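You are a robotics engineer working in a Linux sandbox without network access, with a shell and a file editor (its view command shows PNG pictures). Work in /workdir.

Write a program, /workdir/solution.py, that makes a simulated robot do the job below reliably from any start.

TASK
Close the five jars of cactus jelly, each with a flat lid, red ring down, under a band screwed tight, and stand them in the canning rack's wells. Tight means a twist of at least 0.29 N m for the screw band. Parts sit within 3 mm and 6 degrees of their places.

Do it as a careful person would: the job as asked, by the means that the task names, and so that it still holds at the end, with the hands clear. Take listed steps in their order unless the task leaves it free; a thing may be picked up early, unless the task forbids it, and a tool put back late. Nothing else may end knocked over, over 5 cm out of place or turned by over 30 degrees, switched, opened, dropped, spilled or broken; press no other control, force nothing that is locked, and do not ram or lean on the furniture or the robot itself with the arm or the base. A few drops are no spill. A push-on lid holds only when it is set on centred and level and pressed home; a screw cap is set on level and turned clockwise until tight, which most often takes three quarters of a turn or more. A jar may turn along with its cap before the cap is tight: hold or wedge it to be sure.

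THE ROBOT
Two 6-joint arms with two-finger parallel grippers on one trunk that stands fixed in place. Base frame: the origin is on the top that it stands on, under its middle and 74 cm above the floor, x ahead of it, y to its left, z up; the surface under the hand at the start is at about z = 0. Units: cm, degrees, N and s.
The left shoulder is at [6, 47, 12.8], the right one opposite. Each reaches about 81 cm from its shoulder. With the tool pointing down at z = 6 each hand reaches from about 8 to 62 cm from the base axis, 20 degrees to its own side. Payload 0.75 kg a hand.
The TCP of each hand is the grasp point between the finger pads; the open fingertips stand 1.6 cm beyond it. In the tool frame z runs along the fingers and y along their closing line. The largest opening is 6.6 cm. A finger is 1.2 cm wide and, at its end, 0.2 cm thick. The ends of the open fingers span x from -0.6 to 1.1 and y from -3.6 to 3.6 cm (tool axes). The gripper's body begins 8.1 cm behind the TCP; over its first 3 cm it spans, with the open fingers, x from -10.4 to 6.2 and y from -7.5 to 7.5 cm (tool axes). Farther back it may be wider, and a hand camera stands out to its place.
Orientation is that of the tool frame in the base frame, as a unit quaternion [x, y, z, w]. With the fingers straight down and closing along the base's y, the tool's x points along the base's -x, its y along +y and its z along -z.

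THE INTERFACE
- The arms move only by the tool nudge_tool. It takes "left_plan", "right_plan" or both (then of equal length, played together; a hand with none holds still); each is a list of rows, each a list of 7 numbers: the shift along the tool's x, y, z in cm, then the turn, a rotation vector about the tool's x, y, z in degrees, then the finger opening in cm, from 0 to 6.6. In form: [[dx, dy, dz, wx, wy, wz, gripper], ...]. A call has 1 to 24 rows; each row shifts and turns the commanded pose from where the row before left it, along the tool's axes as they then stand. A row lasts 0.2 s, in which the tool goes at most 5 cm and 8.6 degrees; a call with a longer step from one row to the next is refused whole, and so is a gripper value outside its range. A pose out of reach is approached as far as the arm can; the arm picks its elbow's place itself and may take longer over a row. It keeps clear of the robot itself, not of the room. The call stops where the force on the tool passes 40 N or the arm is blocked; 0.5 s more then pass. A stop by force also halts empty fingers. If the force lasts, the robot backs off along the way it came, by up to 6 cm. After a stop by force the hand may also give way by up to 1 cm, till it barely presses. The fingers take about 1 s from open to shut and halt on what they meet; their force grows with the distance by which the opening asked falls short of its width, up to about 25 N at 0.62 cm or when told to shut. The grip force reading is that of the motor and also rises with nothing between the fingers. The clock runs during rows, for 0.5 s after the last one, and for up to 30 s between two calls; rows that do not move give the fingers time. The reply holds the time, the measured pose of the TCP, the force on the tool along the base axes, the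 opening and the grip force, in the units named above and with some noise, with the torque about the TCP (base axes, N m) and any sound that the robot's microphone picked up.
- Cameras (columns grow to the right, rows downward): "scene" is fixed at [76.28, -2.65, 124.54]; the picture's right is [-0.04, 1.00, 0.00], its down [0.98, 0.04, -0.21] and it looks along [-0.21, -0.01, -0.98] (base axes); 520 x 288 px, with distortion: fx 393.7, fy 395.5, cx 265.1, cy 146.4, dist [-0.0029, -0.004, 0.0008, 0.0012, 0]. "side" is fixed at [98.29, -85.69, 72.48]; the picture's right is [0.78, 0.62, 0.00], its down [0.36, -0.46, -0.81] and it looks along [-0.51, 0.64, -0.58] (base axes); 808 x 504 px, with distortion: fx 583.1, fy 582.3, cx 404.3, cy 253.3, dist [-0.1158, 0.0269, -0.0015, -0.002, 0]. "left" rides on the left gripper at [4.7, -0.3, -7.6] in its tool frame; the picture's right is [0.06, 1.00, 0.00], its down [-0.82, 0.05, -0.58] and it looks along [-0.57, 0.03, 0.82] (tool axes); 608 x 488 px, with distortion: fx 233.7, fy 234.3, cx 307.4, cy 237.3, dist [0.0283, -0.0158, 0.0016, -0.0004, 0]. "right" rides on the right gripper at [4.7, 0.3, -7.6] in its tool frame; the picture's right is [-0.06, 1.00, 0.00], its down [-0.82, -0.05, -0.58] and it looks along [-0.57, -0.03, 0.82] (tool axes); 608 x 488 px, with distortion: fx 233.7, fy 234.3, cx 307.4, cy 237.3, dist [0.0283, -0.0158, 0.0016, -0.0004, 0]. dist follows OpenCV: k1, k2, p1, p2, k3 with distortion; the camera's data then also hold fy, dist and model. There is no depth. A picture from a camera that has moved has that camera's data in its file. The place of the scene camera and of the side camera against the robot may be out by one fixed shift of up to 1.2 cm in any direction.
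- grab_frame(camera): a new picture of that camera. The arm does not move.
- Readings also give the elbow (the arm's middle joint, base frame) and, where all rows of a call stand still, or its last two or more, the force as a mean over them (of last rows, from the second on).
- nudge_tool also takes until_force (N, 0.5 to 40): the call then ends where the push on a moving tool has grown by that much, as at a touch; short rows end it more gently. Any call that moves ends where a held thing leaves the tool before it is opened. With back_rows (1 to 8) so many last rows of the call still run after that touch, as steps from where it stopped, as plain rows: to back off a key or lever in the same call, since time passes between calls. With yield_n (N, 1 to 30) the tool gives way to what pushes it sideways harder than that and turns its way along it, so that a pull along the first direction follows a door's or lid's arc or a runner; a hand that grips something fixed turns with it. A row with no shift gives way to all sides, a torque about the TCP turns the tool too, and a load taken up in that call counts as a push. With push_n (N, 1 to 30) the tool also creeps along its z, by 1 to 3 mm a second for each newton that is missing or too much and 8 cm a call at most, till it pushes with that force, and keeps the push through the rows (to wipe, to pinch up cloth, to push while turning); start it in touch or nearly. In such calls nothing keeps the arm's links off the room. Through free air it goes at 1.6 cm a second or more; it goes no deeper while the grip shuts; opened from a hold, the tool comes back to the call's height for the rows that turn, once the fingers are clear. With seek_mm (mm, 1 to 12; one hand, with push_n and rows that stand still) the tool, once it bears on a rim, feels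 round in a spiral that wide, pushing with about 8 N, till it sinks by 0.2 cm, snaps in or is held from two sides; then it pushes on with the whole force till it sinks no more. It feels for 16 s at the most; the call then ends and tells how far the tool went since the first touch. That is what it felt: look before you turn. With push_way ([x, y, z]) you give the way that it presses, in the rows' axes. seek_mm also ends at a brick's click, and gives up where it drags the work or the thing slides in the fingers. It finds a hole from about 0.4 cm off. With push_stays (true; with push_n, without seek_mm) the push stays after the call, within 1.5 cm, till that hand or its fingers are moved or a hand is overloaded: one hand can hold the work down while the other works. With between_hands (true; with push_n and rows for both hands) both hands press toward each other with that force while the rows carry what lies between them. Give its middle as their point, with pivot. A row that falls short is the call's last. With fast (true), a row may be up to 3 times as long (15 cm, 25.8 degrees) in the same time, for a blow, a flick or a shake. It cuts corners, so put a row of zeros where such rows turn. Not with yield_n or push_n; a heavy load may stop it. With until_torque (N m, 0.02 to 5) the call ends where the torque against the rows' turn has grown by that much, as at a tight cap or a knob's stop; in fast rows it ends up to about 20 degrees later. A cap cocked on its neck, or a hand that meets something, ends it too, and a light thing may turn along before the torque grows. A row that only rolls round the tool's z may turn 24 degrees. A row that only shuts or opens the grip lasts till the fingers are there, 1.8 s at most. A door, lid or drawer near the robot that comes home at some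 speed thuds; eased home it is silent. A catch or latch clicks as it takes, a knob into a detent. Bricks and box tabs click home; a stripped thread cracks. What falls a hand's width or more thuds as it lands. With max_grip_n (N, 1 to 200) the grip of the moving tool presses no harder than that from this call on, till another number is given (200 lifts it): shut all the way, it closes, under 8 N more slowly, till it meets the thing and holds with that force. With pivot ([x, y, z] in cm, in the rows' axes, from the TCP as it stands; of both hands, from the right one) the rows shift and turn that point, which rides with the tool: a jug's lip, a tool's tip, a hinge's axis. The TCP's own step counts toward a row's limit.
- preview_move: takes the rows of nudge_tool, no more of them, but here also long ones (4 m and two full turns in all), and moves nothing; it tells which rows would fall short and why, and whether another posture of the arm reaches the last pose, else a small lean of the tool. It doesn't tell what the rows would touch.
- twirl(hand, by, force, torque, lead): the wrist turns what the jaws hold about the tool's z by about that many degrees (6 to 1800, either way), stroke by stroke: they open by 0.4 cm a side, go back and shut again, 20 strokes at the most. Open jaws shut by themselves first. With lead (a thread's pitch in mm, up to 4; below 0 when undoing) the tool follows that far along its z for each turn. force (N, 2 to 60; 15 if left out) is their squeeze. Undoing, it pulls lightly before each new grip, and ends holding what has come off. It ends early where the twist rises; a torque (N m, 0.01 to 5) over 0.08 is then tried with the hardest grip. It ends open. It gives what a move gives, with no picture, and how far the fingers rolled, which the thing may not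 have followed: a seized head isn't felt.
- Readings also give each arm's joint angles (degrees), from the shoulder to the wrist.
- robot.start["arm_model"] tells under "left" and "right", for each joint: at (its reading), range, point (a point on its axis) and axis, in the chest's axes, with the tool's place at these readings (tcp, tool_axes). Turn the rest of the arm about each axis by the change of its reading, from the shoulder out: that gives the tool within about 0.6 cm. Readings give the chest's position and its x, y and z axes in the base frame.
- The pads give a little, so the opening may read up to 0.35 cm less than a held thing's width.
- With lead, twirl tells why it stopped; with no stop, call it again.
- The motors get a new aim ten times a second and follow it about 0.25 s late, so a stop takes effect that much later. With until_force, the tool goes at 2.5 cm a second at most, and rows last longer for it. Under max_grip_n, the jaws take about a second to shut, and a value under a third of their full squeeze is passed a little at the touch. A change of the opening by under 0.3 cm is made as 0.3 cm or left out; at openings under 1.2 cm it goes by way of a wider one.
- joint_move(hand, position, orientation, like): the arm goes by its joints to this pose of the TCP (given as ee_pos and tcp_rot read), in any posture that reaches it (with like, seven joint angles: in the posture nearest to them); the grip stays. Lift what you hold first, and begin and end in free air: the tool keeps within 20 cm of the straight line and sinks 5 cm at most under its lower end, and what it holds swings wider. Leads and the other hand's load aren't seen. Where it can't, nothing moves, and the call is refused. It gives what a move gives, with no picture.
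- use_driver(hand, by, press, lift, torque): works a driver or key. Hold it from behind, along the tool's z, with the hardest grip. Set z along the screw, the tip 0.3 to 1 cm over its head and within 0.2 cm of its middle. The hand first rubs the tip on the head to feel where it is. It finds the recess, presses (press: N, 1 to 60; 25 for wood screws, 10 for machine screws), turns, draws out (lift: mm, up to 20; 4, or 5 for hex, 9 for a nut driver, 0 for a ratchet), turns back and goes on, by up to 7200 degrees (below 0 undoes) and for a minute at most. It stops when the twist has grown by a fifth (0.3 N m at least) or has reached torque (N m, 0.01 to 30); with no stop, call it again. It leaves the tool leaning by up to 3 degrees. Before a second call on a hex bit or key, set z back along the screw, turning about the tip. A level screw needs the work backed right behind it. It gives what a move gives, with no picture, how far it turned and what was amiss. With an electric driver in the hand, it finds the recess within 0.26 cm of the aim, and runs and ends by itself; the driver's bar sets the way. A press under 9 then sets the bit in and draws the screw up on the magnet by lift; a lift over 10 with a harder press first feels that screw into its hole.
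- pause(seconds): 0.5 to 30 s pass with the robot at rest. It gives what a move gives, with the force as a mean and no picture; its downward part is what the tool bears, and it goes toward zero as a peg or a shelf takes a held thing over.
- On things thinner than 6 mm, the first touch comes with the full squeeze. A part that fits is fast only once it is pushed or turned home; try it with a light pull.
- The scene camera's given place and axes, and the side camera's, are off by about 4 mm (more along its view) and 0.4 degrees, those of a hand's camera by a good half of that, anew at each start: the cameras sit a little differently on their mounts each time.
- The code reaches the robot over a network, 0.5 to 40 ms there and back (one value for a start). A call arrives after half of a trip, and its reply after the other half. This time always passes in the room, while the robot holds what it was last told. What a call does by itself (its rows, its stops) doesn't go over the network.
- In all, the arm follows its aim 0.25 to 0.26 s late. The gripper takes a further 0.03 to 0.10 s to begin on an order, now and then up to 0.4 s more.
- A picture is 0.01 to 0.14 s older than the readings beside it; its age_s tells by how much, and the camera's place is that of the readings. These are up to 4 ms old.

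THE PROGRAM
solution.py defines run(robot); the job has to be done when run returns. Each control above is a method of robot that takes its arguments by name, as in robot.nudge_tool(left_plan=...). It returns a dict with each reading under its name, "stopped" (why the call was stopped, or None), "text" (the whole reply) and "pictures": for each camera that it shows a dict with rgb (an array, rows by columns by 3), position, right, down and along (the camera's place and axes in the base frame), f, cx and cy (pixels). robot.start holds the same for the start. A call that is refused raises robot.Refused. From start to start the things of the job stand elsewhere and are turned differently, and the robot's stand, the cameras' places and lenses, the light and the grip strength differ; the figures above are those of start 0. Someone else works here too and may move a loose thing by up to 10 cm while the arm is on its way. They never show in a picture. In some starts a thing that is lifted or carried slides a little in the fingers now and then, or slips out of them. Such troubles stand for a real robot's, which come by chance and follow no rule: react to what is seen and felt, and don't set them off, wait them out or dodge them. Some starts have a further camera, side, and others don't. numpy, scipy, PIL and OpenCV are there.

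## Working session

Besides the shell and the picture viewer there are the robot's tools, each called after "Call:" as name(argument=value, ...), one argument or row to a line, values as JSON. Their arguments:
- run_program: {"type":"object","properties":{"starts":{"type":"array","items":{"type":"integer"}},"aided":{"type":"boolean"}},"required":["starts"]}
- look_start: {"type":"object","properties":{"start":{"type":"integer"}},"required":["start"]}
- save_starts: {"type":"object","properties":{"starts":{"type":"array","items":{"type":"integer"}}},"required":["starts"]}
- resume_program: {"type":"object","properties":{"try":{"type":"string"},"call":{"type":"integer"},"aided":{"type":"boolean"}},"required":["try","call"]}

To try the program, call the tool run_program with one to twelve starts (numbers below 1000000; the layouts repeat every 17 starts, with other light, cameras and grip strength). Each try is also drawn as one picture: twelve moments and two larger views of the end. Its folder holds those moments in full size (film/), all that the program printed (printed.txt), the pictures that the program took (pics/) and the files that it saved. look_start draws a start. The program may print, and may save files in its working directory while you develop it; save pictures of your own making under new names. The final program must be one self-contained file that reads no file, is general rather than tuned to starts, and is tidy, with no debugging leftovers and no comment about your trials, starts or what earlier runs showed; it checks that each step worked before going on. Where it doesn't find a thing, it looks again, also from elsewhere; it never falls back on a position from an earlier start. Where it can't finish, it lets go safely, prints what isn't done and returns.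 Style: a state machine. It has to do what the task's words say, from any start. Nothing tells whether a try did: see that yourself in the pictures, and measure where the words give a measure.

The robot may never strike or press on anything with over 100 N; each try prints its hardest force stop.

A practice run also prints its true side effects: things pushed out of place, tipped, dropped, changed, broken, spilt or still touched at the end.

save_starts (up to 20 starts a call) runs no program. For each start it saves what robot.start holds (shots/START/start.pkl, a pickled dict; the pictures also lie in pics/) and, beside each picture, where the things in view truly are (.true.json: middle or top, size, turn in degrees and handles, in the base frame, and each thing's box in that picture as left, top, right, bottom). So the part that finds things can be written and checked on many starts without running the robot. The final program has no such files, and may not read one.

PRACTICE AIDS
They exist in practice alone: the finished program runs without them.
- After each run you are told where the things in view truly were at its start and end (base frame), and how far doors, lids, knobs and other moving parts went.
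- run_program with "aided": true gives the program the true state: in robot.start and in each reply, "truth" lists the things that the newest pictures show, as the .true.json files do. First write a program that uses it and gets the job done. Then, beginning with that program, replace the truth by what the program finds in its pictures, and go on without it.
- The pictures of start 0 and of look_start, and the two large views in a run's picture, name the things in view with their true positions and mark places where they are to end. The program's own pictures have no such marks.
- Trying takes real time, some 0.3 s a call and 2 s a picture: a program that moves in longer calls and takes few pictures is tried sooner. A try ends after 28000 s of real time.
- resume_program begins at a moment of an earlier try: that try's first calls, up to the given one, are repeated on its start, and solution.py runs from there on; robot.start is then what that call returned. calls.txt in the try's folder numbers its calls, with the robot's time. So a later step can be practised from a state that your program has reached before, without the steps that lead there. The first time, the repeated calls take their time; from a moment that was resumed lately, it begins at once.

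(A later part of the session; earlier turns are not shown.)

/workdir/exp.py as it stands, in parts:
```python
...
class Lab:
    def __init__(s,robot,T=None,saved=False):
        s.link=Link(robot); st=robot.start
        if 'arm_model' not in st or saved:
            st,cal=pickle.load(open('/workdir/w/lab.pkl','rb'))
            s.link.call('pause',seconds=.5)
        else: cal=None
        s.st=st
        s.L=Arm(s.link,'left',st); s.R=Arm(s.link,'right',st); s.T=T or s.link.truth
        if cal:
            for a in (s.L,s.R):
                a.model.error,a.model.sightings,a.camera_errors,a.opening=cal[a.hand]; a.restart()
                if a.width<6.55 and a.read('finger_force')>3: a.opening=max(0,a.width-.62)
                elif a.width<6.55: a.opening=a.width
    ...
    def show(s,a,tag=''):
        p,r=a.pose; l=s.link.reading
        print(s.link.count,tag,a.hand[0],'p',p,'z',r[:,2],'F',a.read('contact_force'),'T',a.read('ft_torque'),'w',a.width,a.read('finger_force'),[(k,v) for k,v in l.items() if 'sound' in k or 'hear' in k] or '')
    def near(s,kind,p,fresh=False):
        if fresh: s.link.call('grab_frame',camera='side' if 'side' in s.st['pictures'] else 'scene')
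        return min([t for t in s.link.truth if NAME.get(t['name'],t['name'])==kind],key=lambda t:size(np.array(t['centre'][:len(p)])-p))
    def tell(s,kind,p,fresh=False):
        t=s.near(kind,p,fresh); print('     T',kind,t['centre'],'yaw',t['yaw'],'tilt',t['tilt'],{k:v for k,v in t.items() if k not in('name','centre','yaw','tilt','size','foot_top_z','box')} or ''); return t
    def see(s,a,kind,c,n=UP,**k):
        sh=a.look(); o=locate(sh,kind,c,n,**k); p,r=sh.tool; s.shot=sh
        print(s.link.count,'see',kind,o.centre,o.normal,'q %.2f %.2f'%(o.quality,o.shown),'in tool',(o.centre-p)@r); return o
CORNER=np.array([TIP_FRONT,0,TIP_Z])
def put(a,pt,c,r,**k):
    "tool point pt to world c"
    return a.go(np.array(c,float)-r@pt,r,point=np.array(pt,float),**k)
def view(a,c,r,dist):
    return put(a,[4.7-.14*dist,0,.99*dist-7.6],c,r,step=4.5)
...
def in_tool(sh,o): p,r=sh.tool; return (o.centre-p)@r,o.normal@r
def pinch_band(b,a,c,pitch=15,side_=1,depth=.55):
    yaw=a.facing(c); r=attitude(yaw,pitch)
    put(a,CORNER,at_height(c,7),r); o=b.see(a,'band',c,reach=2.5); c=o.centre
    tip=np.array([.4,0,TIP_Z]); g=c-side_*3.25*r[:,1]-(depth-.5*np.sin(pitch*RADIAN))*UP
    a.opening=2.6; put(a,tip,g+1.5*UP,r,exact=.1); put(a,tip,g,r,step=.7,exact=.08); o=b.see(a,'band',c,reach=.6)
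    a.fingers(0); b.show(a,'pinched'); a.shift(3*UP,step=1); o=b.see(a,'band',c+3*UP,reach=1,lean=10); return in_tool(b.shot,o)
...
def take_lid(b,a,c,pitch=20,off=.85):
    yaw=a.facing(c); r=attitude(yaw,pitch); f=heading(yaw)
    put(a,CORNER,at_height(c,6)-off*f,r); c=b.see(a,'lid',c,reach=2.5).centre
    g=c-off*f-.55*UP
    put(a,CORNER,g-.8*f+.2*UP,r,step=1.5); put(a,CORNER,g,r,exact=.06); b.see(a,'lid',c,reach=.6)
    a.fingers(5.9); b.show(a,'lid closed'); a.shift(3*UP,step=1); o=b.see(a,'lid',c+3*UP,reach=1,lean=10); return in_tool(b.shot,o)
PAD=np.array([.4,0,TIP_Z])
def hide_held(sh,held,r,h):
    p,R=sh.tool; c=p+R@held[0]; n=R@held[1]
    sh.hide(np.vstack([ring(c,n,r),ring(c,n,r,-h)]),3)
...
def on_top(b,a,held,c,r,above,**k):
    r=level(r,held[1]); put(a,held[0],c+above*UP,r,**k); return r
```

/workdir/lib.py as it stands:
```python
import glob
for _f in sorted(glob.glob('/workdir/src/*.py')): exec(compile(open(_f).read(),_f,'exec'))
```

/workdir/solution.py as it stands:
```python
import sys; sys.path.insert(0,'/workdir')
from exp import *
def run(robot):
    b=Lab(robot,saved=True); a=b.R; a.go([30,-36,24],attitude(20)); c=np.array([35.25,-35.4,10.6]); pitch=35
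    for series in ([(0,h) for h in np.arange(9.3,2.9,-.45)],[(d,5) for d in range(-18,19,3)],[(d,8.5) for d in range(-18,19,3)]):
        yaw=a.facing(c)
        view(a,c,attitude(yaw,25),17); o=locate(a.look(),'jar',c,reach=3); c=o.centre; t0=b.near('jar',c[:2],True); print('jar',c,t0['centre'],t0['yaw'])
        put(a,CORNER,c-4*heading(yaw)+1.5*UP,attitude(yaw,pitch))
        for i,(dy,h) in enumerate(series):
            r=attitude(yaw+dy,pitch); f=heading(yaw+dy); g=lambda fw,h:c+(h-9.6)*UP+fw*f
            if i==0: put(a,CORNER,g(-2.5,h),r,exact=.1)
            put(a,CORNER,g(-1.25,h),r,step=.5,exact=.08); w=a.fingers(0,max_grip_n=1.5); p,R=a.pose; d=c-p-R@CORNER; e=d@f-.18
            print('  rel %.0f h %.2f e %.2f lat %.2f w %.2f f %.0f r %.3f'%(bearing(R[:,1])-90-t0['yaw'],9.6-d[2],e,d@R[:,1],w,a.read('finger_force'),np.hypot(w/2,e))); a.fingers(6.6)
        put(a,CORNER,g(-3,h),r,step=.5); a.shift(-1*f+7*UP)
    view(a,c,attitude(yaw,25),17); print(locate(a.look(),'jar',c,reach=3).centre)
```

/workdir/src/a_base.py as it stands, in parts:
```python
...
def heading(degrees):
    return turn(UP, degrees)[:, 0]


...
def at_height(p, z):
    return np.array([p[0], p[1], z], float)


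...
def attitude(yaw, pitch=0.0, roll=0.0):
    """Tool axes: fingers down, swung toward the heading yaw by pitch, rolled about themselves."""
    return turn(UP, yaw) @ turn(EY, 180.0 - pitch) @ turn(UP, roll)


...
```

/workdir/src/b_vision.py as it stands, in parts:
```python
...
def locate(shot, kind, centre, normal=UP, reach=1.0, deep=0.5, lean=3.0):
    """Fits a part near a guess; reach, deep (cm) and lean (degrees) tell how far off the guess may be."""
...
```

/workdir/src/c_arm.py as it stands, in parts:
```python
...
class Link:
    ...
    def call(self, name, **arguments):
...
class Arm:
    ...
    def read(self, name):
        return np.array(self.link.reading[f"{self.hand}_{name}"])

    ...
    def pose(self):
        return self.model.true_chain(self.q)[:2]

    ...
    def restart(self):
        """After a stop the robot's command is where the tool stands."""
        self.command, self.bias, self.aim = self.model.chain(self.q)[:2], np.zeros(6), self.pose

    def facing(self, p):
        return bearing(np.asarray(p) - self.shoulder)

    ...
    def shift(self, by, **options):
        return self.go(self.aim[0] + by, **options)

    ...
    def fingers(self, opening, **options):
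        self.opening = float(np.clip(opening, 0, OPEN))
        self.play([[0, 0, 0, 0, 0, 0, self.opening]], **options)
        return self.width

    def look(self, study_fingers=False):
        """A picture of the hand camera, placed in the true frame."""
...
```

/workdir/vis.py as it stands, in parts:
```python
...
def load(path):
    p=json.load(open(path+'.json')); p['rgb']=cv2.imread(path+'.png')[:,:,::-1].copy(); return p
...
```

Call:
run_program(
  starts=[0],
  aided=true,
)

```text
start 0: the program ran to its end; ended at 289 s after 318 calls; force stops 0; side effects: none; picture: runs/024_start0/film.png
truly, at the start (base frame, cm): canning rack middle [45.5, -4.0, 1.9], turned 92.0 degrees; jelly jar middle [60.8, -47.2, 5.8], turned -63.0 degrees; flat lid middle [59.2, 17.0, 2.4], turned 89.0 degrees; jelly jar middle [55.9, -27.6, 5.8], turned 163.0 degrees; flat lid middle [59.3, 27.4, 2.4], turned 89.0 degrees; jelly jar middle [45.8, -31.3, 5.8], turned 0.0 degrees; flat lid middle [59.4, 37.8, 2.4], turned 89.0 degrees; jelly jar middle [32.1, -56.2, 3.4], turned 2.0 degrees; flat lid middle [59.5, 48.2, 2.4], turned 89.0 degrees; jelly jar middle [35.0, -34.8, 5.8], turned -8.0 degrees; flat lid middle [48.2, 22.3, 2.4], turned 89.0 degrees; screw band middle [37.2, 17.2, 1.8], turned 89.0 degrees; screw band middle [35.6, 28.2, 1.8], turned -80.0 degrees; screw band middle [37.4, 38.0, 1.8], turned 89.0 degrees; screw band middle [32.9, 51.1, 1.5], turned 91.0 degrees; screw band middle [48.4, 44.2, 1.8], turned 45.0 degrees
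truly, at the end (base frame, cm): canning rack middle [45.5, -4.0, 1.9], turned 92.0 degrees; jelly jar middle [60.8, -47.2, 5.8], turned -63.0 degrees; flat lid middle [59.2, 17.0, 2.4], turned 89.0 degrees; jelly jar middle [56.0, -27.6, 5.8], turned 163.0 degrees; flat lid middle [59.3, 27.4, 2.4], turned 89.0 degrees; jelly jar middle [45.8, -31.3, 5.8], turned 0.0 degrees; flat lid middle [59.4, 37.8, 2.4], turned 89.0 degrees; jelly jar middle [32.1, -56.2, 3.4], turned 2.0 degrees; flat lid middle [59.5, 48.2, 2.4], turned 89.0 degrees; jelly jar middle [35.6, -34.4, 5.8], turned -12.0 degrees; flat lid middle [48.2, 22.3, 2.4], turned 89.0 degrees; screw band middle [37.2, 17.2, 1.8], turned 89.0 degrees; screw band middle [35.6, 28.2, 1.8], turned -80.0 degrees; screw band middle [37.4, 38.0, 1.8], turned 89.0 degrees; screw band middle [32.9, 51.1, 1.5], turned 91.0 degrees; screw band middle [48.4, 44.2, 1.8], turned 45.0 degrees
jar [ 35.26 -35.47  10.56] [35.0, -34.8, 5.8] -8.0
  rel 29 h 9.71 e 0.99 lat -0.01 w 5.67 f 1 r 3.001
  rel 30 h 9.11 e 1.03 lat -0.07 w 5.97 f 2 r 3.157
  rel 30 h 8.41 e 0.99 lat -0.15 w 6.09 f 3 r 3.202
  rel 30 h 8.22 e 1.11 lat -0.09 w 5.94 f 2 r 3.170
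  rel 29 h 7.79 e 1.03 lat -0.11 w 6.03 f 2 r 3.185
  rel 30 h 6.94 e 1.08 lat -0.11 w 6.21 f 4 r 3.286
  rel 29 h 6.61 e 1.03 lat -0.05 w 6.15 f 2 r 3.244
  rel 30 h 6.24 e 1.09 lat -0.14 w 6.12 f 3 r 3.247
  rel 29 h 5.56 e 1.01 lat -0.06 w 6.24 f 2 r 3.278
  rel 30 h 5.26 e 1.12 lat -0.11 w 6.18 f 2 r 3.285
  rel 30 h 4.66 e 1.15 lat -0.02 w 6.12 f 2 r 3.271
  rel 30 h 4.36 e 1.03 lat -0.05 w 6.21 f 2 r 3.270
  rel 29 h 4.13 e 1.07 lat 0.04 w 6.15 f 3 r 3.257
  rel 29 h 3.66 e 1.06 lat -0.01 w 6.15 f 2 r 3.252
  rel 29 h 3.27 e 1.05 lat 0.07 w 6.15 f 3 r 3.249
jar [ 35.52 -35.37  10.65] [35.3, -34.7, 5.8] -12.0
  rel 16 h 5.09 e 1.09 lat -0.06 w 6.39 f 2 r 3.376
  rel 19 h 4.96 e 1.12 lat 0.00 w 6.24 f 1 r 3.314
  rel 22 h 4.95 e 1.04 lat -0.13 w 6.30 f 2 r 3.319
  rel 25 h 5.02 e 1.08 lat -0.08 w 6.24 f 2 r 3.301
  rel 29 h 4.76 e 1.08 lat -0.11 w 6.21 f 2 r 3.289
  rel 32 h 4.82 e 1.10 lat -0.12 w 6.21 f 2 r 3.294
  rel 34 h 4.66 e 1.13 lat -0.12 w 6.15 f 2 r 3.275
  rel 35 h 4.73 e 1.15 lat 0.02 w 6.09 f 2 r 3.257
  rel 37 h 4.72 e 1.10 lat 0.13 w 6.15 f 2 r 3.264
  rel 41 h 4.93 e 1.10 lat 0.08 w 6.12 f 3 r 3.251
  rel 44 h 5.33 e 1.00 lat 0.11 w 6.12 f 2 r 3.218
  rel 48 h 5.22 e 0.99 lat 0.16 w 6.15 f 4 r 3.231
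  rel 51 h 5.32 e 0.98 lat 0.13 w 6.18 f 3 r 3.243
jar [ 35.88 -35.28  10.63] [35.6, -34.5, 5.8] -8.0
  rel 11 h 8.78 e 1.03 lat 0.08 w 6.15 f 3 r 3.243
  rel 15 h 8.44 e 1.17 lat 0.01 w 6.06 f 2 r 3.246
  rel 18 h 8.49 e 1.11 lat -0.06 w 6.09 f 2 r 3.241
  rel 21 h 8.47 e 1.14 lat -0.04 w 6.09 f 3 r 3.252
  rel 24 h 8.52 e 1.10 lat -0.04 w 6.09 f 2 r 3.237
  rel 26 h 8.36 e 1.14 lat -0.05 w 6.03 f 2 r 3.222
  rel 30 h 8.49 e 1.14 lat -0.05 w 6.06 f 2 r 3.236
  rel 32 h 8.76 e 1.02 lat 0.07 w 5.97 f 3 r 3.154
  rel 36 h 8.71 e 1.11 lat 0.09 w 5.94 f 2 r 3.172
  rel 39 h 8.79 e 1.03 lat 0.08 w 6.09 f 1 r 3.216
  rel 42 h 8.93 e 0.91 lat -0.03 w 6.15 f 2 r 3.208
  rel 44 h 8.83 e 0.98 lat -0.03 w 6.09 f 2 r 3.200
  rel 47 h 8.84 e 1.09 lat -0.04 w 5.97 f 3 r 3.179
[ 35.88 -35.15  10.62]
```

```bash
cd /workdir && head -30 runs/024_start0/printed.txt
```

```text
jar [ 35.26 -35.47  10.56] [35.0, -34.8, 5.8] -8.0
  rel 29 h 9.71 e 0.99 lat -0.01 w 5.67 f 1 r 3.001
  rel 30 h 9.11 e 1.03 lat -0.07 w 5.97 f 2 r 3.157
  rel 30 h 8.41 e 0.99 lat -0.15 w 6.09 f 3 r 3.202
  rel 30 h 8.22 e 1.11 lat -0.09 w 5.94 f 2 r 3.170
  rel 29 h 7.79 e 1.03 lat -0.11 w 6.03 f 2 r 3.185
  rel 30 h 6.94 e 1.08 lat -0.11 w 6.21 f 4 r 3.286
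  rel 29 h 6.61 e 1.03 lat -0.05 w 6.15 f 2 r 3.244
  rel 30 h 6.24 e 1.09 lat -0.14 w 6.12 f 3 r 3.247
  rel 29 h 5.56 e 1.01 lat -0.06 w 6.24 f 2 r 3.278
  rel 30 h 5.26 e 1.12 lat -0.11 w 6.18 f 2 r 3.285
  rel 30 h 4.66 e 1.15 lat -0.02 w 6.12 f 2 r 3.271
  rel 30 h 4.36 e 1.03 lat -0.05 w 6.21 f 2 r 3.270
  rel 29 h 4.13 e 1.07 lat 0.04 w 6.15 f 3 r 3.257
  rel 29 h 3.66 e 1.06 lat -0.01 w 6.15 f 2 r 3.252
  rel 29 h 3.27 e 1.05 lat 0.07 w 6.15 f 3 r 3.249
jar [ 35.52 -35.37  10.65] [35.3, -34.7, 5.8] -12.0
  rel 16 h 5.09 e 1.09 lat -0.06 w 6.39 f 2 r 3.376
  rel 19 h 4.96 e 1.12 lat 0.00 w 6.24 f 1 r 3.314
  rel 22 h 4.95 e 1.04 lat -0.13 w 6.30 f 2 r 3.319
  rel 25 h 5.02 e 1.08 lat -0.08 w 6.24 f 2 r 3.301
  rel 29 h 4.76 e 1.08 lat -0.11 w 6.21 f 2 r 3.289
  rel 32 h 4.82 e 1.10 lat -0.12 w 6.21 f 2 r 3.294
  rel 34 h 4.66 e 1.13 lat -0.12 w 6.15 f 2 r 3.275
  rel 35 h 4.73 e 1.15 lat 0.02 w 6.09 f 2 r 3.257
  rel 37 h 4.72 e 1.10 lat 0.13 w 6.15 f 2 r 3.264
  rel 41 h 4.93 e 1.10 lat 0.08 w 6.12 f 3 r 3.251
  rel 44 h 5.33 e 1.00 lat 0.11 w 6.12 f 2 r 3.218
  rel 48 h 5.22 e 0.99 lat 0.16 w 6.15 f 4 r 3.231
  rel 51 h 5.32 e 0.98 lat 0.13 w 6.18 f 3 r 3.243
```

```bash
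cd /workdir && for r in 012 013 014; do echo == $r; grep -n -i -E "jar|left the tool" runs/${r}*/printed.txt | cut -c1-230 | head -14; done; ls runs/014*
```

```text
== 012
== 013
6:22 see jar [ 35.26 -35.47  10.6 ] [-0.01 -0.    1.  ] q 0.88 1.00 in tool [ 2.3  -0.22  9.48]
7:31 jar closed r p [ 33.5  -36.16   7.82] z [ 0.59  0.23 -0.77] F [-9.1 -5.2  2.8] T [-0.03 -0.06  0.02] w 6.54 23.4 
8:  ! 32 stopped in row 5 (right hand): the held thing left the tool; the commanded pose is now the measured one {}
9:40 jar down r p [38.64 14.57  8.14] z [ 0.3   0.57 -0.77] F [ 8.7 16.8 -1.5] T [-0.13  0.05  0.01] w 5.61 0.1 
10:     T jar [56.0, -27.6, 5.8] yaw 163.0 tilt 0 
15:lid [38.31 16.96 15.67] [-0.   -0.01  1.  ] [-1.18 -0.    1.29] 0.73 jar [38.39 18.81  7.65] [ 0.   -0.01  1.  ] 0.13 1.00
16:lid [38.37 18.78  9.73] [0.   0.01 1.  ] [-1.18  0.01  1.29] 0.67 jar [38.32 19.3   7.79] [0. 0. 1.] 0.00 0.42
17:lid [38.2  19.24  8.27] [0.01 0.   1.  ] [-1.18  0.01  1.27] 0.59 jar [38.03 19.73  7.74] [0. 0. 1.] 0.00 0.18
20:     T jar [56.0, -27.6, 5.8] yaw 163.0 tilt 0 
== 014
18:28 see jar [ 35.24 -35.46  10.57] [-0.02 -0.01  1.  ] q 0.93 1.00 in tool [ 2.3  -0.2   9.47]
19:37 jar closed r p [ 33.47 -36.15   7.79] z [ 0.59  0.23 -0.78] F [-4.4 -1.8  0.7] T [ 0.15 -0.03  0.  ] w 6.54 23.7 
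22:  ! 40 stopped in row 1 (right hand): the held thing left the tool; the commanded pose is now the measured one {}
calls.txt
film
film.png
pics
printed.txt
solution.py
```

```bash
cd /workdir && sed -n 17,26p runs/014_start0/printed.txt | cut -c1-250; cat runs/014_start0/solution.py | head -30; cat runs/018_start0/printed.txt | cut -c1-200
```

```text
     T band [37.1, 17.2, 5.0] yaw 91.0 tilt 0 
28 see jar [ 35.24 -35.46  10.57] [-0.02 -0.01  1.  ] q 0.93 1.00 in tool [ 2.3  -0.2   9.47]
37 jar closed r p [ 33.47 -36.15   7.79] z [ 0.59  0.23 -0.78] F [-4.4 -1.8  0.7] T [ 0.15 -0.03  0.  ] w 6.54 23.7 
2 6.54 23.3
4 6.09 10.8
  ! 40 stopped in row 1 (right hand): the held thing left the tool; the commanded pose is now the measured one {}
6 5.61 0.1
import sys; sys.path.insert(0,'/workdir')
from exp import *
def run(robot):
    b=Lab(robot,saved=True); a=b.L
    c=np.array([37.15,17.3,2.65]); r=attitude(a.facing(c),15); tip=np.array([.4,0,TIP_Z])
    put(a,CORNER,at_height(c,7),r); c=b.see(a,'band',c,reach=2.5).centre
    g=c-3.25*r[:,1]; a.fingers(2.6)
    for h in (3,2,1.2,.6,.2,-.2,-.5):
        put(a,tip,g+h*UP,r,step=1); b.show(a,h); b.tell('band',c[:2],True)
    a.fingers(0); b.show(a); a.shift(3*UP,step=1); b.tell('band',c[:2],True); a.look(); a.shift(-2.8*UP,step=1); a.fingers(2.6); a.shift(10*UP)
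    a=b.R; a.go([30,-36,24],attitude(20)); c=np.array([35.25,-35.4,10.6]); pitch=40;h=6
    yaw=a.facing(c); r=attitude(yaw,pitch); f=heading(yaw)
    view(a,c,attitude(yaw,25),17); c=b.see(a,'jar',c,reach=2).centre
    g=c-(9.6-h)*UP-.82*f
    put(a,CORNER,g-3*f+5*UP,r); put(a,CORNER,g-1.2*f,r,exact=.08); put(a,CORNER,g+.15*f,r,step=.4)
    a.fingers(5.7); b.show(a,'jar closed')
    for z in (2,4,6,8,10,12,1,12,1,12):
        ok=put(a,CORNER,g+z*UP,r,step=1 if b.link.count<62 else 2); print(z,a.width,a.read('finger_force'))
        if not ok: break
  ! 15 stopped in row 5 (right hand): the held thing left the tool; the commanded pose is now the measured one {}
45 5 1.0 6.50 [ 6.36 23.7   6.36  5.73  0.    5.73] [35.7, -35.1, 6.4] 16 -7.0
  ! 34 stopped in row 4 (right hand): the held thing left the tool; the commanded pose is now the measured one {}
45 5 1.15 6.40 [ 5.91 10.5   5.88  5.52  0.6   5.52] [34.9, -35.6, 5.9] 2 -12.0
  ! 53 stopped in row 5 (right hand): the held thing left the tool; the commanded pose is now the measured one {}
45 5 1.3 6.28 [ 5.91 14.5   5.88  5.37  0.8   5.37] [36.0, -35.7, 5.9] 3 -15.0
  ! 72 stopped in row 4 (right hand): the held thing left the tool; the commanded pose is now the measured one {}
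45 5 1.45 6.15 [ 5.76 14.3   5.76  5.55  0.5   5.55] [36.7, -35.8, 5.9] 1 -9.0
30 4 1.2 6.36 [ 6.36 24.7   6.36  6.33 24.1   6.3 ] [36.6, -35.7, 6.5] 18 -9.0
```

```bash
cd /workdir && python3 - <<'EOF'
s=open('exp.py').read()
s=s.replace("""        if 'arm_model' not in st or saved:
            st,cal=pickle.load(open('/workdir/w/lab.pkl','rb'))
            s.link.call('pause',seconds=.5)
""","""        if 'arm_model' not in st or saved:
            st0,cal=pickle.load(open('/workdir/w/lab.pkl','rb'))
            if saved!='errors': st=st0
            else: cal={h:(v[0],[],[],6.6) for h,v in cal.items()}
            s.link.call('pause',seconds=.5)
""")
open('exp.py','w').write(s)
EOF
cat > solution.py <<'EOF'
import sys; sys.path.insert(0,'/workdir')
from exp import *
def run(robot):
    b=Lab(robot,saved='errors'); a=b.R; a.go([30,-36,24],attitude(20)); a.look(True); c=np.array([35.25,-35.4,10.6]); home=c.copy()
    for k,(pitch,h) in enumerate([(40,6),(45,6.6),(55,6.8),(40,5)]*2):
        yaw=a.facing(c); r=attitude(yaw,pitch); f=heading(yaw)
        view(a,c,attitude(yaw,25),17); o=locate(a.look(True),'jar',c,reach=4); c=o.centre
        if o.quality<.5: print('lost'); break
        g=lambda fw,h:c+(h-9.6)*UP+fw*f
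        put(a,CORNER,g(-3.8,11),r); put(a,CORNER,g(-2,h),r,exact=.08); put(a,CORNER,g(-.45,h),r,step=.4)
        W=[a.fingers(0),a.read('finger_force')]; e=(c-a.pose[0]-a.pose[1]@CORNER)@f; T=[]
        for z in (1,2,3.5,5,1.5,5,1.5,5,1.5):
            ok=put(a,CORNER,g(-.45,h+z),r,step=1); W.append(a.width)
            if z==5 or not ok: T.append(b.near('jar',c[:2],True)['tilt'])
            if not ok or a.width<6: break
        print(b.link.count,pitch,h,'e %.2f'%e,np.array(W),T)
        if a.width>6: c=at_height(home,c[2]); put(a,CORNER,g(-.8,h+1),r,step=1); put(a,CORNER,g(-.8,h-.1),r,step=.4)
        a.fingers(6.6); a.shift(-1.5*f-.6*UP,step=.4); a.shift(-1.5*f+7*UP)
EOF
```

```text
(no output)
```

Call:
run_program(
  starts=[0,17,34,102],
  aided=true,
)

```text
start 0: the program ran to its end; ended at 23 s after 22 calls; force stops 0; side effects: none; picture: runs/025_start0/film.png
truly, at the start (base frame, cm): canning rack middle [45.5, -4.0, 1.9], turned 92.0 degrees; jelly jar middle [60.8, -47.2, 5.8], turned -63.0 degrees; flat lid middle [59.2, 17.0, 2.4], turned 89.0 degrees; jelly jar middle [55.9, -27.6, 5.8], turned 163.0 degrees; flat lid middle [59.3, 27.4, 2.4], turned 89.0 degrees; jelly jar middle [45.8, -31.3, 5.8], turned 0.0 degrees; flat lid middle [59.4, 37.8, 2.4], turned 89.0 degrees; jelly jar middle [32.1, -56.2, 3.4], turned 2.0 degrees; flat lid middle [59.5, 48.2, 2.4], turned 89.0 degrees; jelly jar middle [35.0, -34.8, 5.8], turned -8.0 degrees; flat lid middle [48.2, 22.3, 2.4], turned 89.0 degrees; screw band middle [37.2, 17.2, 1.8], turned 89.0 degrees; screw band middle [35.6, 28.2, 1.8], turned -80.0 degrees; screw band middle [37.4, 38.0, 1.8], turned 89.0 degrees; screw band middle [32.9, 51.1, 1.5], turned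 91.0 degrees; screw band middle [48.4, 44.2, 1.8], turned 45.0 degrees
truly, at the end (base frame, cm): canning rack middle [45.5, -4.0, 1.9], turned 92.0 degrees; jelly jar middle [60.8, -47.2, 5.8], turned -63.0 degrees; flat lid middle [59.2, 17.0, 2.4], turned 89.0 degrees; jelly jar middle [55.9, -27.6, 5.8], turned 163.0 degrees; flat lid middle [59.3, 27.4, 2.4], turned 89.0 degrees; jelly jar middle [46.2, -31.2, 5.8], turned -1.0 degrees; flat lid middle [59.4, 37.8, 2.4], turned 89.0 degrees; jelly jar middle [32.1, -56.2, 3.4], turned 2.0 degrees; flat lid middle [59.5, 48.2, 2.4], turned 89.0 degrees; jelly jar middle [38.5, -34.3, 4.4], turned -73.0 degrees; flat lid middle [48.2, 22.3, 2.4], turned 89.0 degrees; screw band middle [37.2, 17.2, 1.8], turned 89.0 degrees; screw band middle [35.6, 28.2, 1.8], turned -80.0 degrees; screw band middle [37.4, 38.0, 1.8], turned 89.0 degrees; screw band middle [32.9, 51.1, 1.5], turned 91.0 degrees; screw band middle [48.4, 44.2, 1.8], turned 45.0 degrees
  ! 16 stopped in row 3 (right hand): the held thing left the tool; the commanded pose is now the measured one {}
17 40 6 e 0.64 [ 6.54 23.6   6.48  0.  ] [90]
lost

start 17: the program ran to its end; ended at 94 s after 84 calls; force stops 0; side effects: none; picture: runs/025_start17/film.png
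truly, at the start (base frame, cm): canning rack middle [45.5, -4.0, 1.9], turned 92.0 degrees; jelly jar middle [60.8, -47.2, 5.8], turned -63.0 degrees; flat lid middle [59.2, 17.0, 2.4], turned 89.0 degrees; jelly jar middle [55.9, -27.6, 5.8], turned 163.0 degrees; flat lid middle [59.3, 27.4, 2.4], turned 89.0 degrees; jelly jar middle [45.8, -31.3, 5.8], turned 0.0 degrees; flat lid middle [59.4, 37.8, 2.4], turned 89.0 degrees; jelly jar middle [32.1, -56.2, 3.4], turned 2.0 degrees; flat lid middle [59.5, 48.2, 2.4], turned 89.0 degrees; jelly jar middle [35.0, -34.8, 5.8], turned -8.0 degrees; flat lid middle [48.2, 22.3, 2.4], turned 89.0 degrees; screw band middle [37.2, 17.2, 1.8], turned 89.0 degrees; screw band middle [35.6, 28.2, 1.8], turned -80.0 degrees; screw band middle [37.4, 38.0, 1.8], turned 89.0 degrees; screw band middle [32.9, 51.1, 1.5], turned 91.0 degrees; screw band middle [48.5, 44.2, 1.8], turned 45.0 degrees
truly, at the end (base frame, cm): canning rack middle [45.5, -4.0, 1.9], turned 92.0 degrees; jelly jar middle [60.8, -47.2, 5.8], turned -63.0 degrees; flat lid middle [59.2, 17.0, 2.4], turned 89.0 degrees; jelly jar middle [56.0, -27.6, 5.8], turned 163.0 degrees; flat lid middle [59.3, 27.4, 2.4], turned 89.0 degrees; jelly jar middle [45.8, -31.3, 5.8], turned 0.0 degrees; flat lid middle [59.4, 37.8, 2.4], turned 89.0 degrees; jelly jar middle [32.1, -56.2, 3.4], turned 2.0 degrees; flat lid middle [59.5, 48.2, 2.4], turned 89.0 degrees; jelly jar middle [32.7, -35.5, 5.8], turned -3.0 degrees; flat lid middle [48.2, 22.3, 2.4], turned 89.0 degrees; screw band middle [37.2, 17.2, 1.8], turned 89.0 degrees; screw band middle [35.6, 28.2, 1.8], turned -80.0 degrees; screw band middle [37.4, 38.0, 1.8], turned 89.0 degrees; screw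 band middle [32.9, 51.1, 1.5], turned 91.0 degrees; screw band middle [48.5, 44.2, 1.8], turned 45.0 degrees
26 40 6 e 0.51 [ 6.54 23.6   6.54  6.54  6.54  6.54  6.54  6.54  6.54  6.54  6.54] [3, 4, 4]
54 45 6.6 e 0.57 [ 6.54 23.2   6.54  6.54  6.54  6.54  6.54  6.54  6.54  6.54  6.54] [1, 0, 0]
  ! 63 None {'right hand out of reach, approached as far as the arm can': "row 2 (row 2: the arm can't take that pose from this posture; short by 0.5 cm and 0.0 degrees)"}
77 55 6.8 e 0.68 [ 6.5  25.3   6.38  6.38  6.38  6.38  6.38  6.38  6.38  6.38  6.38] [21, 21, 21]
lost

start 34: the program ran to its end; ended at 35 s after 33 calls; force stops 0; side effects: none; picture: runs/025_start34/film.png
truly, at the start (base frame, cm): canning rack middle [45.5, -4.0, 1.9], turned 92.0 degrees; jelly jar middle [60.8, -47.2, 5.8], turned -63.0 degrees; flat lid middle [59.2, 17.0, 2.4], turned 89.0 degrees; jelly jar middle [55.9, -27.6, 5.8], turned 163.0 degrees; flat lid middle [59.3, 27.4, 2.4], turned 89.0 degrees; jelly jar middle [45.8, -31.3, 5.8], turned 0.0 degrees; flat lid middle [59.4, 37.8, 2.4], turned 89.0 degrees; jelly jar middle [32.1, -56.2, 3.4], turned 2.0 degrees; flat lid middle [59.5, 48.2, 2.4], turned 89.0 degrees; jelly jar middle [35.0, -34.8, 5.8], turned -8.0 degrees; flat lid middle [48.2, 22.3, 2.4], turned 89.0 degrees; screw band middle [37.2, 17.2, 1.8], turned 89.0 degrees; screw band middle [35.6, 28.2, 1.8], turned -80.0 degrees; screw band middle [37.4, 38.0, 1.8], turned 89.0 degrees; screw band middle [32.9, 51.1, 1.5], turned 91.0 degrees; screw band middle [48.5, 44.2, 1.8], turned 45.0 degrees
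truly, at the end (base frame, cm): canning rack middle [45.5, -4.0, 1.9], turned 92.0 degrees; jelly jar middle [60.8, -47.2, 5.8], turned -63.0 degrees; flat lid middle [59.2, 17.0, 2.4], turned 89.0 degrees; jelly jar middle [55.9, -27.6, 5.8], turned 163.0 degrees; flat lid middle [59.3, 27.4, 2.4], turned 89.0 degrees; jelly jar middle [45.8, -31.3, 5.8], turned 0.0 degrees; flat lid middle [59.4, 37.8, 2.4], turned 89.0 degrees; jelly jar middle [32.1, -56.2, 3.4], turned 2.0 degrees; flat lid middle [59.5, 48.2, 2.4], turned 89.0 degrees; jelly jar middle [20.7, -36.7, 3.4], turned -91.0 degrees; flat lid middle [48.2, 22.3, 2.4], turned 89.0 degrees; screw band middle [37.2, 17.2, 1.8], turned 89.0 degrees; screw band middle [35.6, 28.2, 1.8], turned -80.0 degrees; screw band middle [37.4, 38.0, 1.8], turned 89.0 degrees; screw band middle [32.9, 51.1, 1.5], turned 91.0 degrees; screw band middle [48.5, 44.2, 1.8], turned 45.0 degrees
26 40 6 e 0.32 [ 6.53 25.1   6.53  6.53  6.53  6.53  6.53  6.53  6.53  6.53  6.53] [1, 1, 1]
lost

start 102: the program ran to its end; ended at 142 s after 133 calls; force stops 0; side effects: none; picture: runs/025_start102/film.png
truly, at the start (base frame, cm): canning rack middle [45.5, -4.0, 1.9], turned 92.0 degrees; jelly jar middle [60.8, -47.2, 5.8], turned -63.0 degrees; flat lid middle [59.2, 17.0, 2.4], turned 89.0 degrees; jelly jar middle [55.9, -27.6, 5.8], turned 163.0 degrees; flat lid middle [59.3, 27.4, 2.4], turned 89.0 degrees; jelly jar middle [45.8, -31.3, 5.8], turned 0.0 degrees; flat lid middle [59.4, 37.8, 2.4], turned 89.0 degrees; jelly jar middle [32.1, -56.2, 3.4], turned 2.0 degrees; flat lid middle [59.5, 48.2, 2.4], turned 89.0 degrees; jelly jar middle [35.0, -34.8, 5.8], turned -8.0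 degrees; flat lid middle [48.2, 22.3, 2.4], turned 89.0 degrees; screw band middle [37.2, 17.2, 1.8], turned 89.0 degrees; screw band middle [35.6, 28.2, 1.8], turned -80.0 degrees; screw band middle [37.4, 38.0, 1.8], turned 89.0 degrees; screw band middle [32.9, 51.1, 1.5], turned 91.0 degrees; screw band middle [48.5, 44.2, 1.8], turned 45.0 degrees
truly, at the end (base frame, cm): canning rack middle [45.5, -4.0, 1.9], turned 92.0 degrees; jelly jar middle [60.8, -47.2, 5.8], turned -63.0 degrees; flat lid middle [59.2, 17.0, 2.4], turned 89.0 degrees; jelly jar middle [56.0, -27.6, 5.8], turned 163.0 degrees; flat lid middle [59.3, 27.4, 2.4], turned 89.0 degrees; jelly jar middle [45.8, -31.3, 5.8], turned 0.0 degrees; flat lid middle [59.4, 37.8, 2.4], turned 89.0 degrees; jelly jar middle [32.1, -56.2, 3.4], turned 2.0 degrees; flat lid middle [59.5, 48.2, 2.4], turned 89.0 degrees; jelly jar middle [22.3, -38.5, 3.4], turned -82.0 degrees; flat lid middle [48.2, 22.3, 2.4], turned 89.0 degrees; screw band middle [37.2, 17.2, 1.8], turned 89.0 degrees; screw band middle [35.6, 28.2, 1.8], turned -80.0 degrees; screw band middle [37.4, 38.0, 1.8], turned 89.0 degrees; screw band middle [32.9, 51.1, 1.5], turned 91.0 degrees; screw band middle [48.5, 44.2, 1.8], turned 45.0 degrees
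26 40 6 e 0.49 [ 6.47 32.6   6.47  6.47  6.47  6.47  6.47  6.47  6.47  6.47  6.47] [1, 1, 1]
54 45 6.6 e 0.55 [ 6.44 32.2   6.44  6.44  6.44  6.44  6.44  6.44  6.44  6.44  6.44] [1, 1, 1]
  ! 71 stopped in row 3 (right hand): the held thing left the tool; the commanded pose is now the measured one {}
72 55 6.8 e 0.59 [ 6.38 33.3   0.  ] [23]
98 40 5 e 0.74 [ 6.55 32.3   6.55  6.55  6.55  6.55  6.55  6.55  6.55  6.55  6.55] [1, 1, 1]
126 40 6 e 0.36 [ 6.52 30.2   6.52  6.52  6.52  6.52  6.52  6.52  6.52  6.52  6.52] [2, 2, 2]
lost
```

```bash
cd /workdir && cat > solution.py <<'EOF'
import sys; sys.path.insert(0,'/workdir')
from exp import *
def run(robot):
    b=Lab(robot,saved='errors'); a=b.R; a.go([30,-36,24],attitude(20)); a.look(True); c=np.array([35.25,-35.4,10.6]); home=c.copy()
    def T(): t=b.near('jar',c[:2],True); return np.array(t['centre']),t['tilt']
    for k,(pitch,h0,h,fw) in enumerate([(45,6.6,5.6,-.1),(45,6.6,5.6,.3),(45,6.6,6.6,0),(45,6.6,5.6,-.4),(55,6.6,5.6,0),(35,6.3,5.3,0),(45,6.6,6.6,-.45),(45,6.6,5,.6)]):
        yaw=a.facing(c); r=attitude(yaw,pitch); f=heading(yaw)
        view(a,c,attitude(yaw,25),17); o=locate(a.look(True),'jar',c,reach=4); c=o.centre
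        if o.quality<.5: print('lost'); break
        t0=T()[0]; g=lambda fw,h:c+(h-9.6)*UP+fw*f
        def state():
            t,tilt=T(); p,R=a.pose; at=p+R@CORNER; F=a.read('contact_force')
            return '[moved %.2f e %.2f h %.1f tilt %d F %.0f,%.0f w %.2f]'%((t-t0)@f,(c+t-t0-at)@f,at[2]-c[2]+9.6-(t-t0)[2],tilt,F@f,F[2],a.width)
        put(a,CORNER,g(-3.8,11),r); put(a,CORNER,g(-2,h0),r,exact=.08); put(a,CORNER,g(-.9,h0),r,step=.4)
        put(a,CORNER,g(fw,h),r,step=.25,learn=False); print(pitch,h0,h,fw,'in',state(),end=' ')
        a.fingers(0); print('shut',state(),a.read('finger_force')); a.restart(); p,R=a.pose
        ok=a.go(p+2*UP,R,step=.5); print('      up',state(),end=' ')
        a.go(p+.6*UP,R,step=.5); a.go(p-.1*UP,R,step=.3); a.fingers(6.6); print('open',state(),end=' ')
        a.go(p-1.6*UP-.7*f,R,step=.3); a.shift(-.8*f,step=.4); print('out',state())
        a.shift(-1.5*f,step=1); a.shift(7*UP)
EOF
```

```text
(no output)
```

Call:
run_program(
  starts=[0,102],
  aided=true,
)

```text
start 0: the program ran to its end; ended at 102 s after 109 calls; force stops 0; side effects: none; picture: runs/026_start0/film.png
truly, at the start (base frame, cm): canning rack middle [45.5, -4.0, 1.9], turned 92.0 degrees; jelly jar middle [60.8, -47.2, 5.8], turned -63.0 degrees; flat lid middle [59.2, 17.0, 2.4], turned 89.0 degrees; jelly jar middle [55.9, -27.6, 5.8], turned 163.0 degrees; flat lid middle [59.3, 27.4, 2.4], turned 89.0 degrees; jelly jar middle [45.8, -31.3, 5.8], turned 0.0 degrees; flat lid middle [59.4, 37.8, 2.4], turned 89.0 degrees; jelly jar middle [32.1, -56.2, 3.4], turned 2.0 degrees; flat lid middle [59.5, 48.2, 2.4], turned 89.0 degrees; jelly jar middle [35.0, -34.8, 5.8], turned -8.0 degrees; flat lid middle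 [48.2, 22.3, 2.4], turned 89.0 degrees; screw band middle [37.2, 17.2, 1.8], turned 89.0 degrees; screw band middle [35.6, 28.2, 1.8], turned -80.0 degrees; screw band middle [37.4, 38.0, 1.8], turned 89.0 degrees; screw band middle [32.9, 51.1, 1.5], turned 91.0 degrees; screw band middle [48.4, 44.2, 1.8], turned 45.0 degrees
truly, at the end (base frame, cm): canning rack middle [45.5, -4.0, 1.9], turned 92.0 degrees; jelly jar middle [60.8, -47.2, 5.8], turned -63.0 degrees; flat lid middle [59.2, 17.0, 2.4], turned 89.0 degrees; jelly jar middle [56.0, -27.6, 5.8], turned 163.0 degrees; flat lid middle [59.3, 27.4, 2.4], turned 89.0 degrees; jelly jar middle [45.8, -31.3, 5.8], turned 0.0 degrees; flat lid middle [59.4, 37.8, 2.4], turned 89.0 degrees; jelly jar middle [32.1, -56.2, 3.4], turned 2.0 degrees; flat lid middle [59.5, 48.2, 2.4], turned 89.0 degrees; jelly jar middle [35.3, -32.3, 4.4], turned -65.0 degrees; flat lid middle [48.2, 22.3, 2.4], turned 89.0 degrees; screw band middle [37.2, 17.2, 1.8], turned 89.0 degrees; screw band middle [35.6, 28.2, 1.8], turned -80.0 degrees; screw band middle [37.4, 38.0, 1.8], turned 89.0 degrees; screw band middle [32.9, 51.1, 1.5], turned 91.0 degrees; screw band middle [48.4, 44.2, 1.8], turned 45.0 degrees
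45 6.6 5.6 -0.1 in [moved 0.98 e 0.54 h 6.1 tilt 11 F -9,9 w 6.60] shut [moved 0.98 e 0.52 h 6.1 tilt 11 F -8,6 w 6.57] 24.3
      up [moved 0.56 e 0.64 h 5.9 tilt 8 F 1,-11 w 6.57] open [moved 0.95 e 0.58 h 5.9 tilt 6 F -1,-1 w 6.60] out [moved 0.26 e 0.76 h 5.7 tilt 3 F 7,7 w 6.60]
45 6.6 5.6 0.3 in [moved 1.49 e 0.46 h 5.9 tilt 16 F -9,10 w 6.60] shut [moved 1.49 e 0.42 h 5.9 tilt 16 F -6,8 w 6.57] 24.2
      up [moved 0.91 e 0.54 h 6.0 tilt 12 F 1,-11 w 6.57] open [moved 1.58 e 0.54 h 6.0 tilt 11 F 0,1 w 6.60] out [moved 0.63 e 0.68 h 5.7 tilt 0 F 9,4 w 6.60]
45 6.6 6.6 0 in [moved 0.76 e 0.80 h 6.2 tilt 4 F -7,1 w 6.60] shut [moved 0.76 e 0.79 h 6.2 tilt 4 F -8,2 w 6.54] 24.1
      up [moved 0.50 e 0.76 h 6.2 tilt 4 F 1,-11 w 6.54] open [moved 0.89 e 0.67 h 6.4 tilt 5 F -2,4 w 6.60] out [moved 0.17 e 0.87 h 5.8 tilt 3 F 8,9 w 6.60]
45 6.6 5.6 -0.4 in [moved 0.54 e 0.59 h 6.2 tilt 6 F -9,14 w 6.60] shut [moved 0.63 e 0.63 h 6.1 tilt 7 F -7,12 w 6.54] 23.7
      up [moved -0.52 e 0.57 h 6.2 tilt 15 F 1,-11 w 6.48] open [moved 0.82 e 0.06 h 6.3 tilt 29 F 2,-2 w 6.60] out [moved -0.80 e 0.72 h 4.8 tilt 12 F -5,19 w 6.60]
lost

start 102: the program ran to its end; ended at 29 s after 31 calls; force stops 0; side effects: none; picture: runs/026_start102/film.png
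truly, at the start (base frame, cm): canning rack middle [45.5, -4.0, 1.9], turned 92.0 degrees; jelly jar middle [60.8, -47.2, 5.8], turned -63.0 degrees; flat lid middle [59.2, 17.0, 2.4], turned 89.0 degrees; jelly jar middle [55.9, -27.6, 5.8], turned 163.0 degrees; flat lid middle [59.3, 27.4, 2.4], turned 89.0 degrees; jelly jar middle [45.8, -31.3, 5.8], turned 0.0 degrees; flat lid middle [59.4, 37.8, 2.4], turned 89.0 degrees; jelly jar middle [32.1, -56.2, 3.4], turned 2.0 degrees; flat lid middle [59.5, 48.2, 2.4], turned 89.0 degrees; jelly jar middle [35.0, -34.8, 5.8], turned -8.0 degrees; flat lid middle [48.2, 22.3, 2.4], turned 89.0 degrees; screw band middle [37.2, 17.2, 1.8], turned 89.0 degrees; screw band middle [35.6, 28.2, 1.8], turned -80.0 degrees; screw band middle [37.4, 38.0, 1.8], turned 89.0 degrees; screw band middle [32.9, 51.1, 1.5], turned 91.0 degrees; screw band middle [48.5, 44.2, 1.8], turned 45.0 degrees
truly, at the end (base frame, cm): canning rack middle [45.5, -4.0, 1.9], turned 92.0 degrees; jelly jar middle [60.8, -47.2, 5.8], turned -63.0 degrees; flat lid middle [59.2, 17.0, 2.4], turned 89.0 degrees; jelly jar middle [55.9, -27.6, 5.8], turned 163.0 degrees; flat lid middle [59.3, 27.4, 2.4], turned 89.0 degrees; jelly jar middle [45.8, -31.3, 5.8], turned 0.0 degrees; flat lid middle [59.4, 37.8, 2.4], turned 89.0 degrees; jelly jar middle [32.1, -56.2, 3.4], turned 2.0 degrees; flat lid middle [59.5, 48.2, 2.4], turned 89.0 degrees; jelly jar middle [43.8, -39.0, 5.8], turned -11.0 degrees; flat lid middle [48.2, 22.3, 2.4], turned 89.0 degrees; screw band middle [37.2, 17.2, 1.8], turned 89.0 degrees; screw band middle [35.6, 28.2, 1.8], turned -80.0 degrees; screw band middle [37.4, 38.0, 1.8], turned 89.0 degrees; screw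 band middle [32.9, 51.1, 1.5], turned 91.0 degrees; screw band middle [48.5, 44.2, 1.8], turned 45.0 degrees
45 6.6 5.6 -0.1 in [moved 6.63 e 6.79 h 5.5 tilt 0 F -5,1 w 6.61] shut [moved 6.63 e 6.63 h 5.6 tilt 0 F -4,1 w 0.00] 23.1
      up [moved 6.63 e 6.42 h 7.9 tilt 0 F 1,-5 w 0.00] open [moved 6.63 e 6.65 h 5.5 tilt 0 F 1,2 w 6.55] out [moved 6.63 e 8.07 h 4.3 tilt 0 F 6,-1 w 6.55]
lost
```

```bash
cd /workdir && cat >> exp.py <<'EOF'
def take_lid(b,a,c,pitch=20,off=.7):
    yaw=a.facing(c); r=attitude(yaw,pitch); f=heading(yaw)
    put(a,CORNER,at_height(c,6)-1.5*f,r); c=b.see(a,'lid',c,reach=2.5).centre
    g=c-off*f-.5*UP
    put(a,CORNER,g-1.1*f,r,step=1.5,exact=.07); put(a,CORNER,g,r,step=.4,learn=False); b.see(a,'lid',c,reach=.6)
    a.fingers(5.9); b.show(a,'lid closed'); a.shift(3*UP,step=1); o=b.see(a,'lid',c+3*UP,reach=1,lean=10); return in_tool(b.shot,o)
EOF
cat > solution.py <<'EOF'
import sys; sys.path.insert(0,'/workdir')
from exp import *
def run(robot):
    b=Lab(robot,saved=True); a=b.L; a.restart(); a.go(a.pose[0]+3*UP)
    c=np.array([37.25,17.22,10.8])
    l=np.array([48.27,22.4,2.58]); put(a,CORNER,at_height(l,14),attitude(a.facing(l),20)); held=take_lid(b,a,l); print(held)
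    a.shift(11*UP); r=attitude(a.facing(c),20); f=heading(a.facing(c))
    for ab in (5,3.5,1):
        on_top(b,a,held,c,r,ab,exact=.08); sh=a.look(); p,R=sh.tool; o=locate(sh,'lid',p+R@held[0],R@held[1],reach=.4); held=in_tool(sh,o); hide_held(sh,held,3.4,.4); j=locate(sh,'jar',c,reach=.6); print(ab,'lid',o.centre,o.normal,'%.2f'%o.quality,'jar',j.centre,j.normal,'%.2f %.2f'%(j.quality,j.shown))
        if ab==3.5: c=j.centre
    on_top(b,a,held,c,r,.7,exact=.05,step=.4); on_top(b,a,held,c,r,.3,step=.2); b.show(a,'lid down'); b.see(a,'lid',c,reach=.6);b.tell('lid',c,True); a.fingers(6.6); b.see(a,'lid',c,reach=.6); a.shift(-1*f,step=.5); a.shift(4*UP); c=b.see(a,'lid',c,reach=1).centre; b.tell('lid',c,True); b.tell('jar',c[:2])
    l=np.array([35.57,28.4,2.65]); a.shift(2*UP); put(a,CORNER,at_height(l,15),attitude(a.facing(l),15)); held=pinch_band(b,a,l); print(held); a.shift(12*UP); r=attitude(a.facing(c),15)
    for ab in (6,4,2.5):
        on_top(b,a,held,c,r,ab,exact=.08); sh=a.look(); p,R=sh.tool; o=locate(sh,'band',p+R@held[0],R@held[1],reach=.4); held=in_tool(sh,o); j=locate(sh,'lid',c,reach=.6); print(ab,'band',o.centre,o.normal,'%.2f'%o.quality,'lid',j.centre,j.normal,'%.2f %.2f'%(j.quality,j.shown))
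    on_top(b,a,held,c,r,2,exact=.05,step=.4); print('CALL',b.link.count)
    for ab in (1.5,1.1,.8,.5):
        on_top(b,a,held,c,r,ab,step=.2,learn=False); b.show(a,ab); b.tell('band',c,True)
    a.fingers(2.); b.tell('band',c,True); a.shift(4*UP,step=1); b.see(a,'band',c,reach=1); b.tell('band',c,True); b.tell('lid',c); b.tell('jar',c[:2])
    print(b.link.count)
EOF
```

```text
(no output)
```

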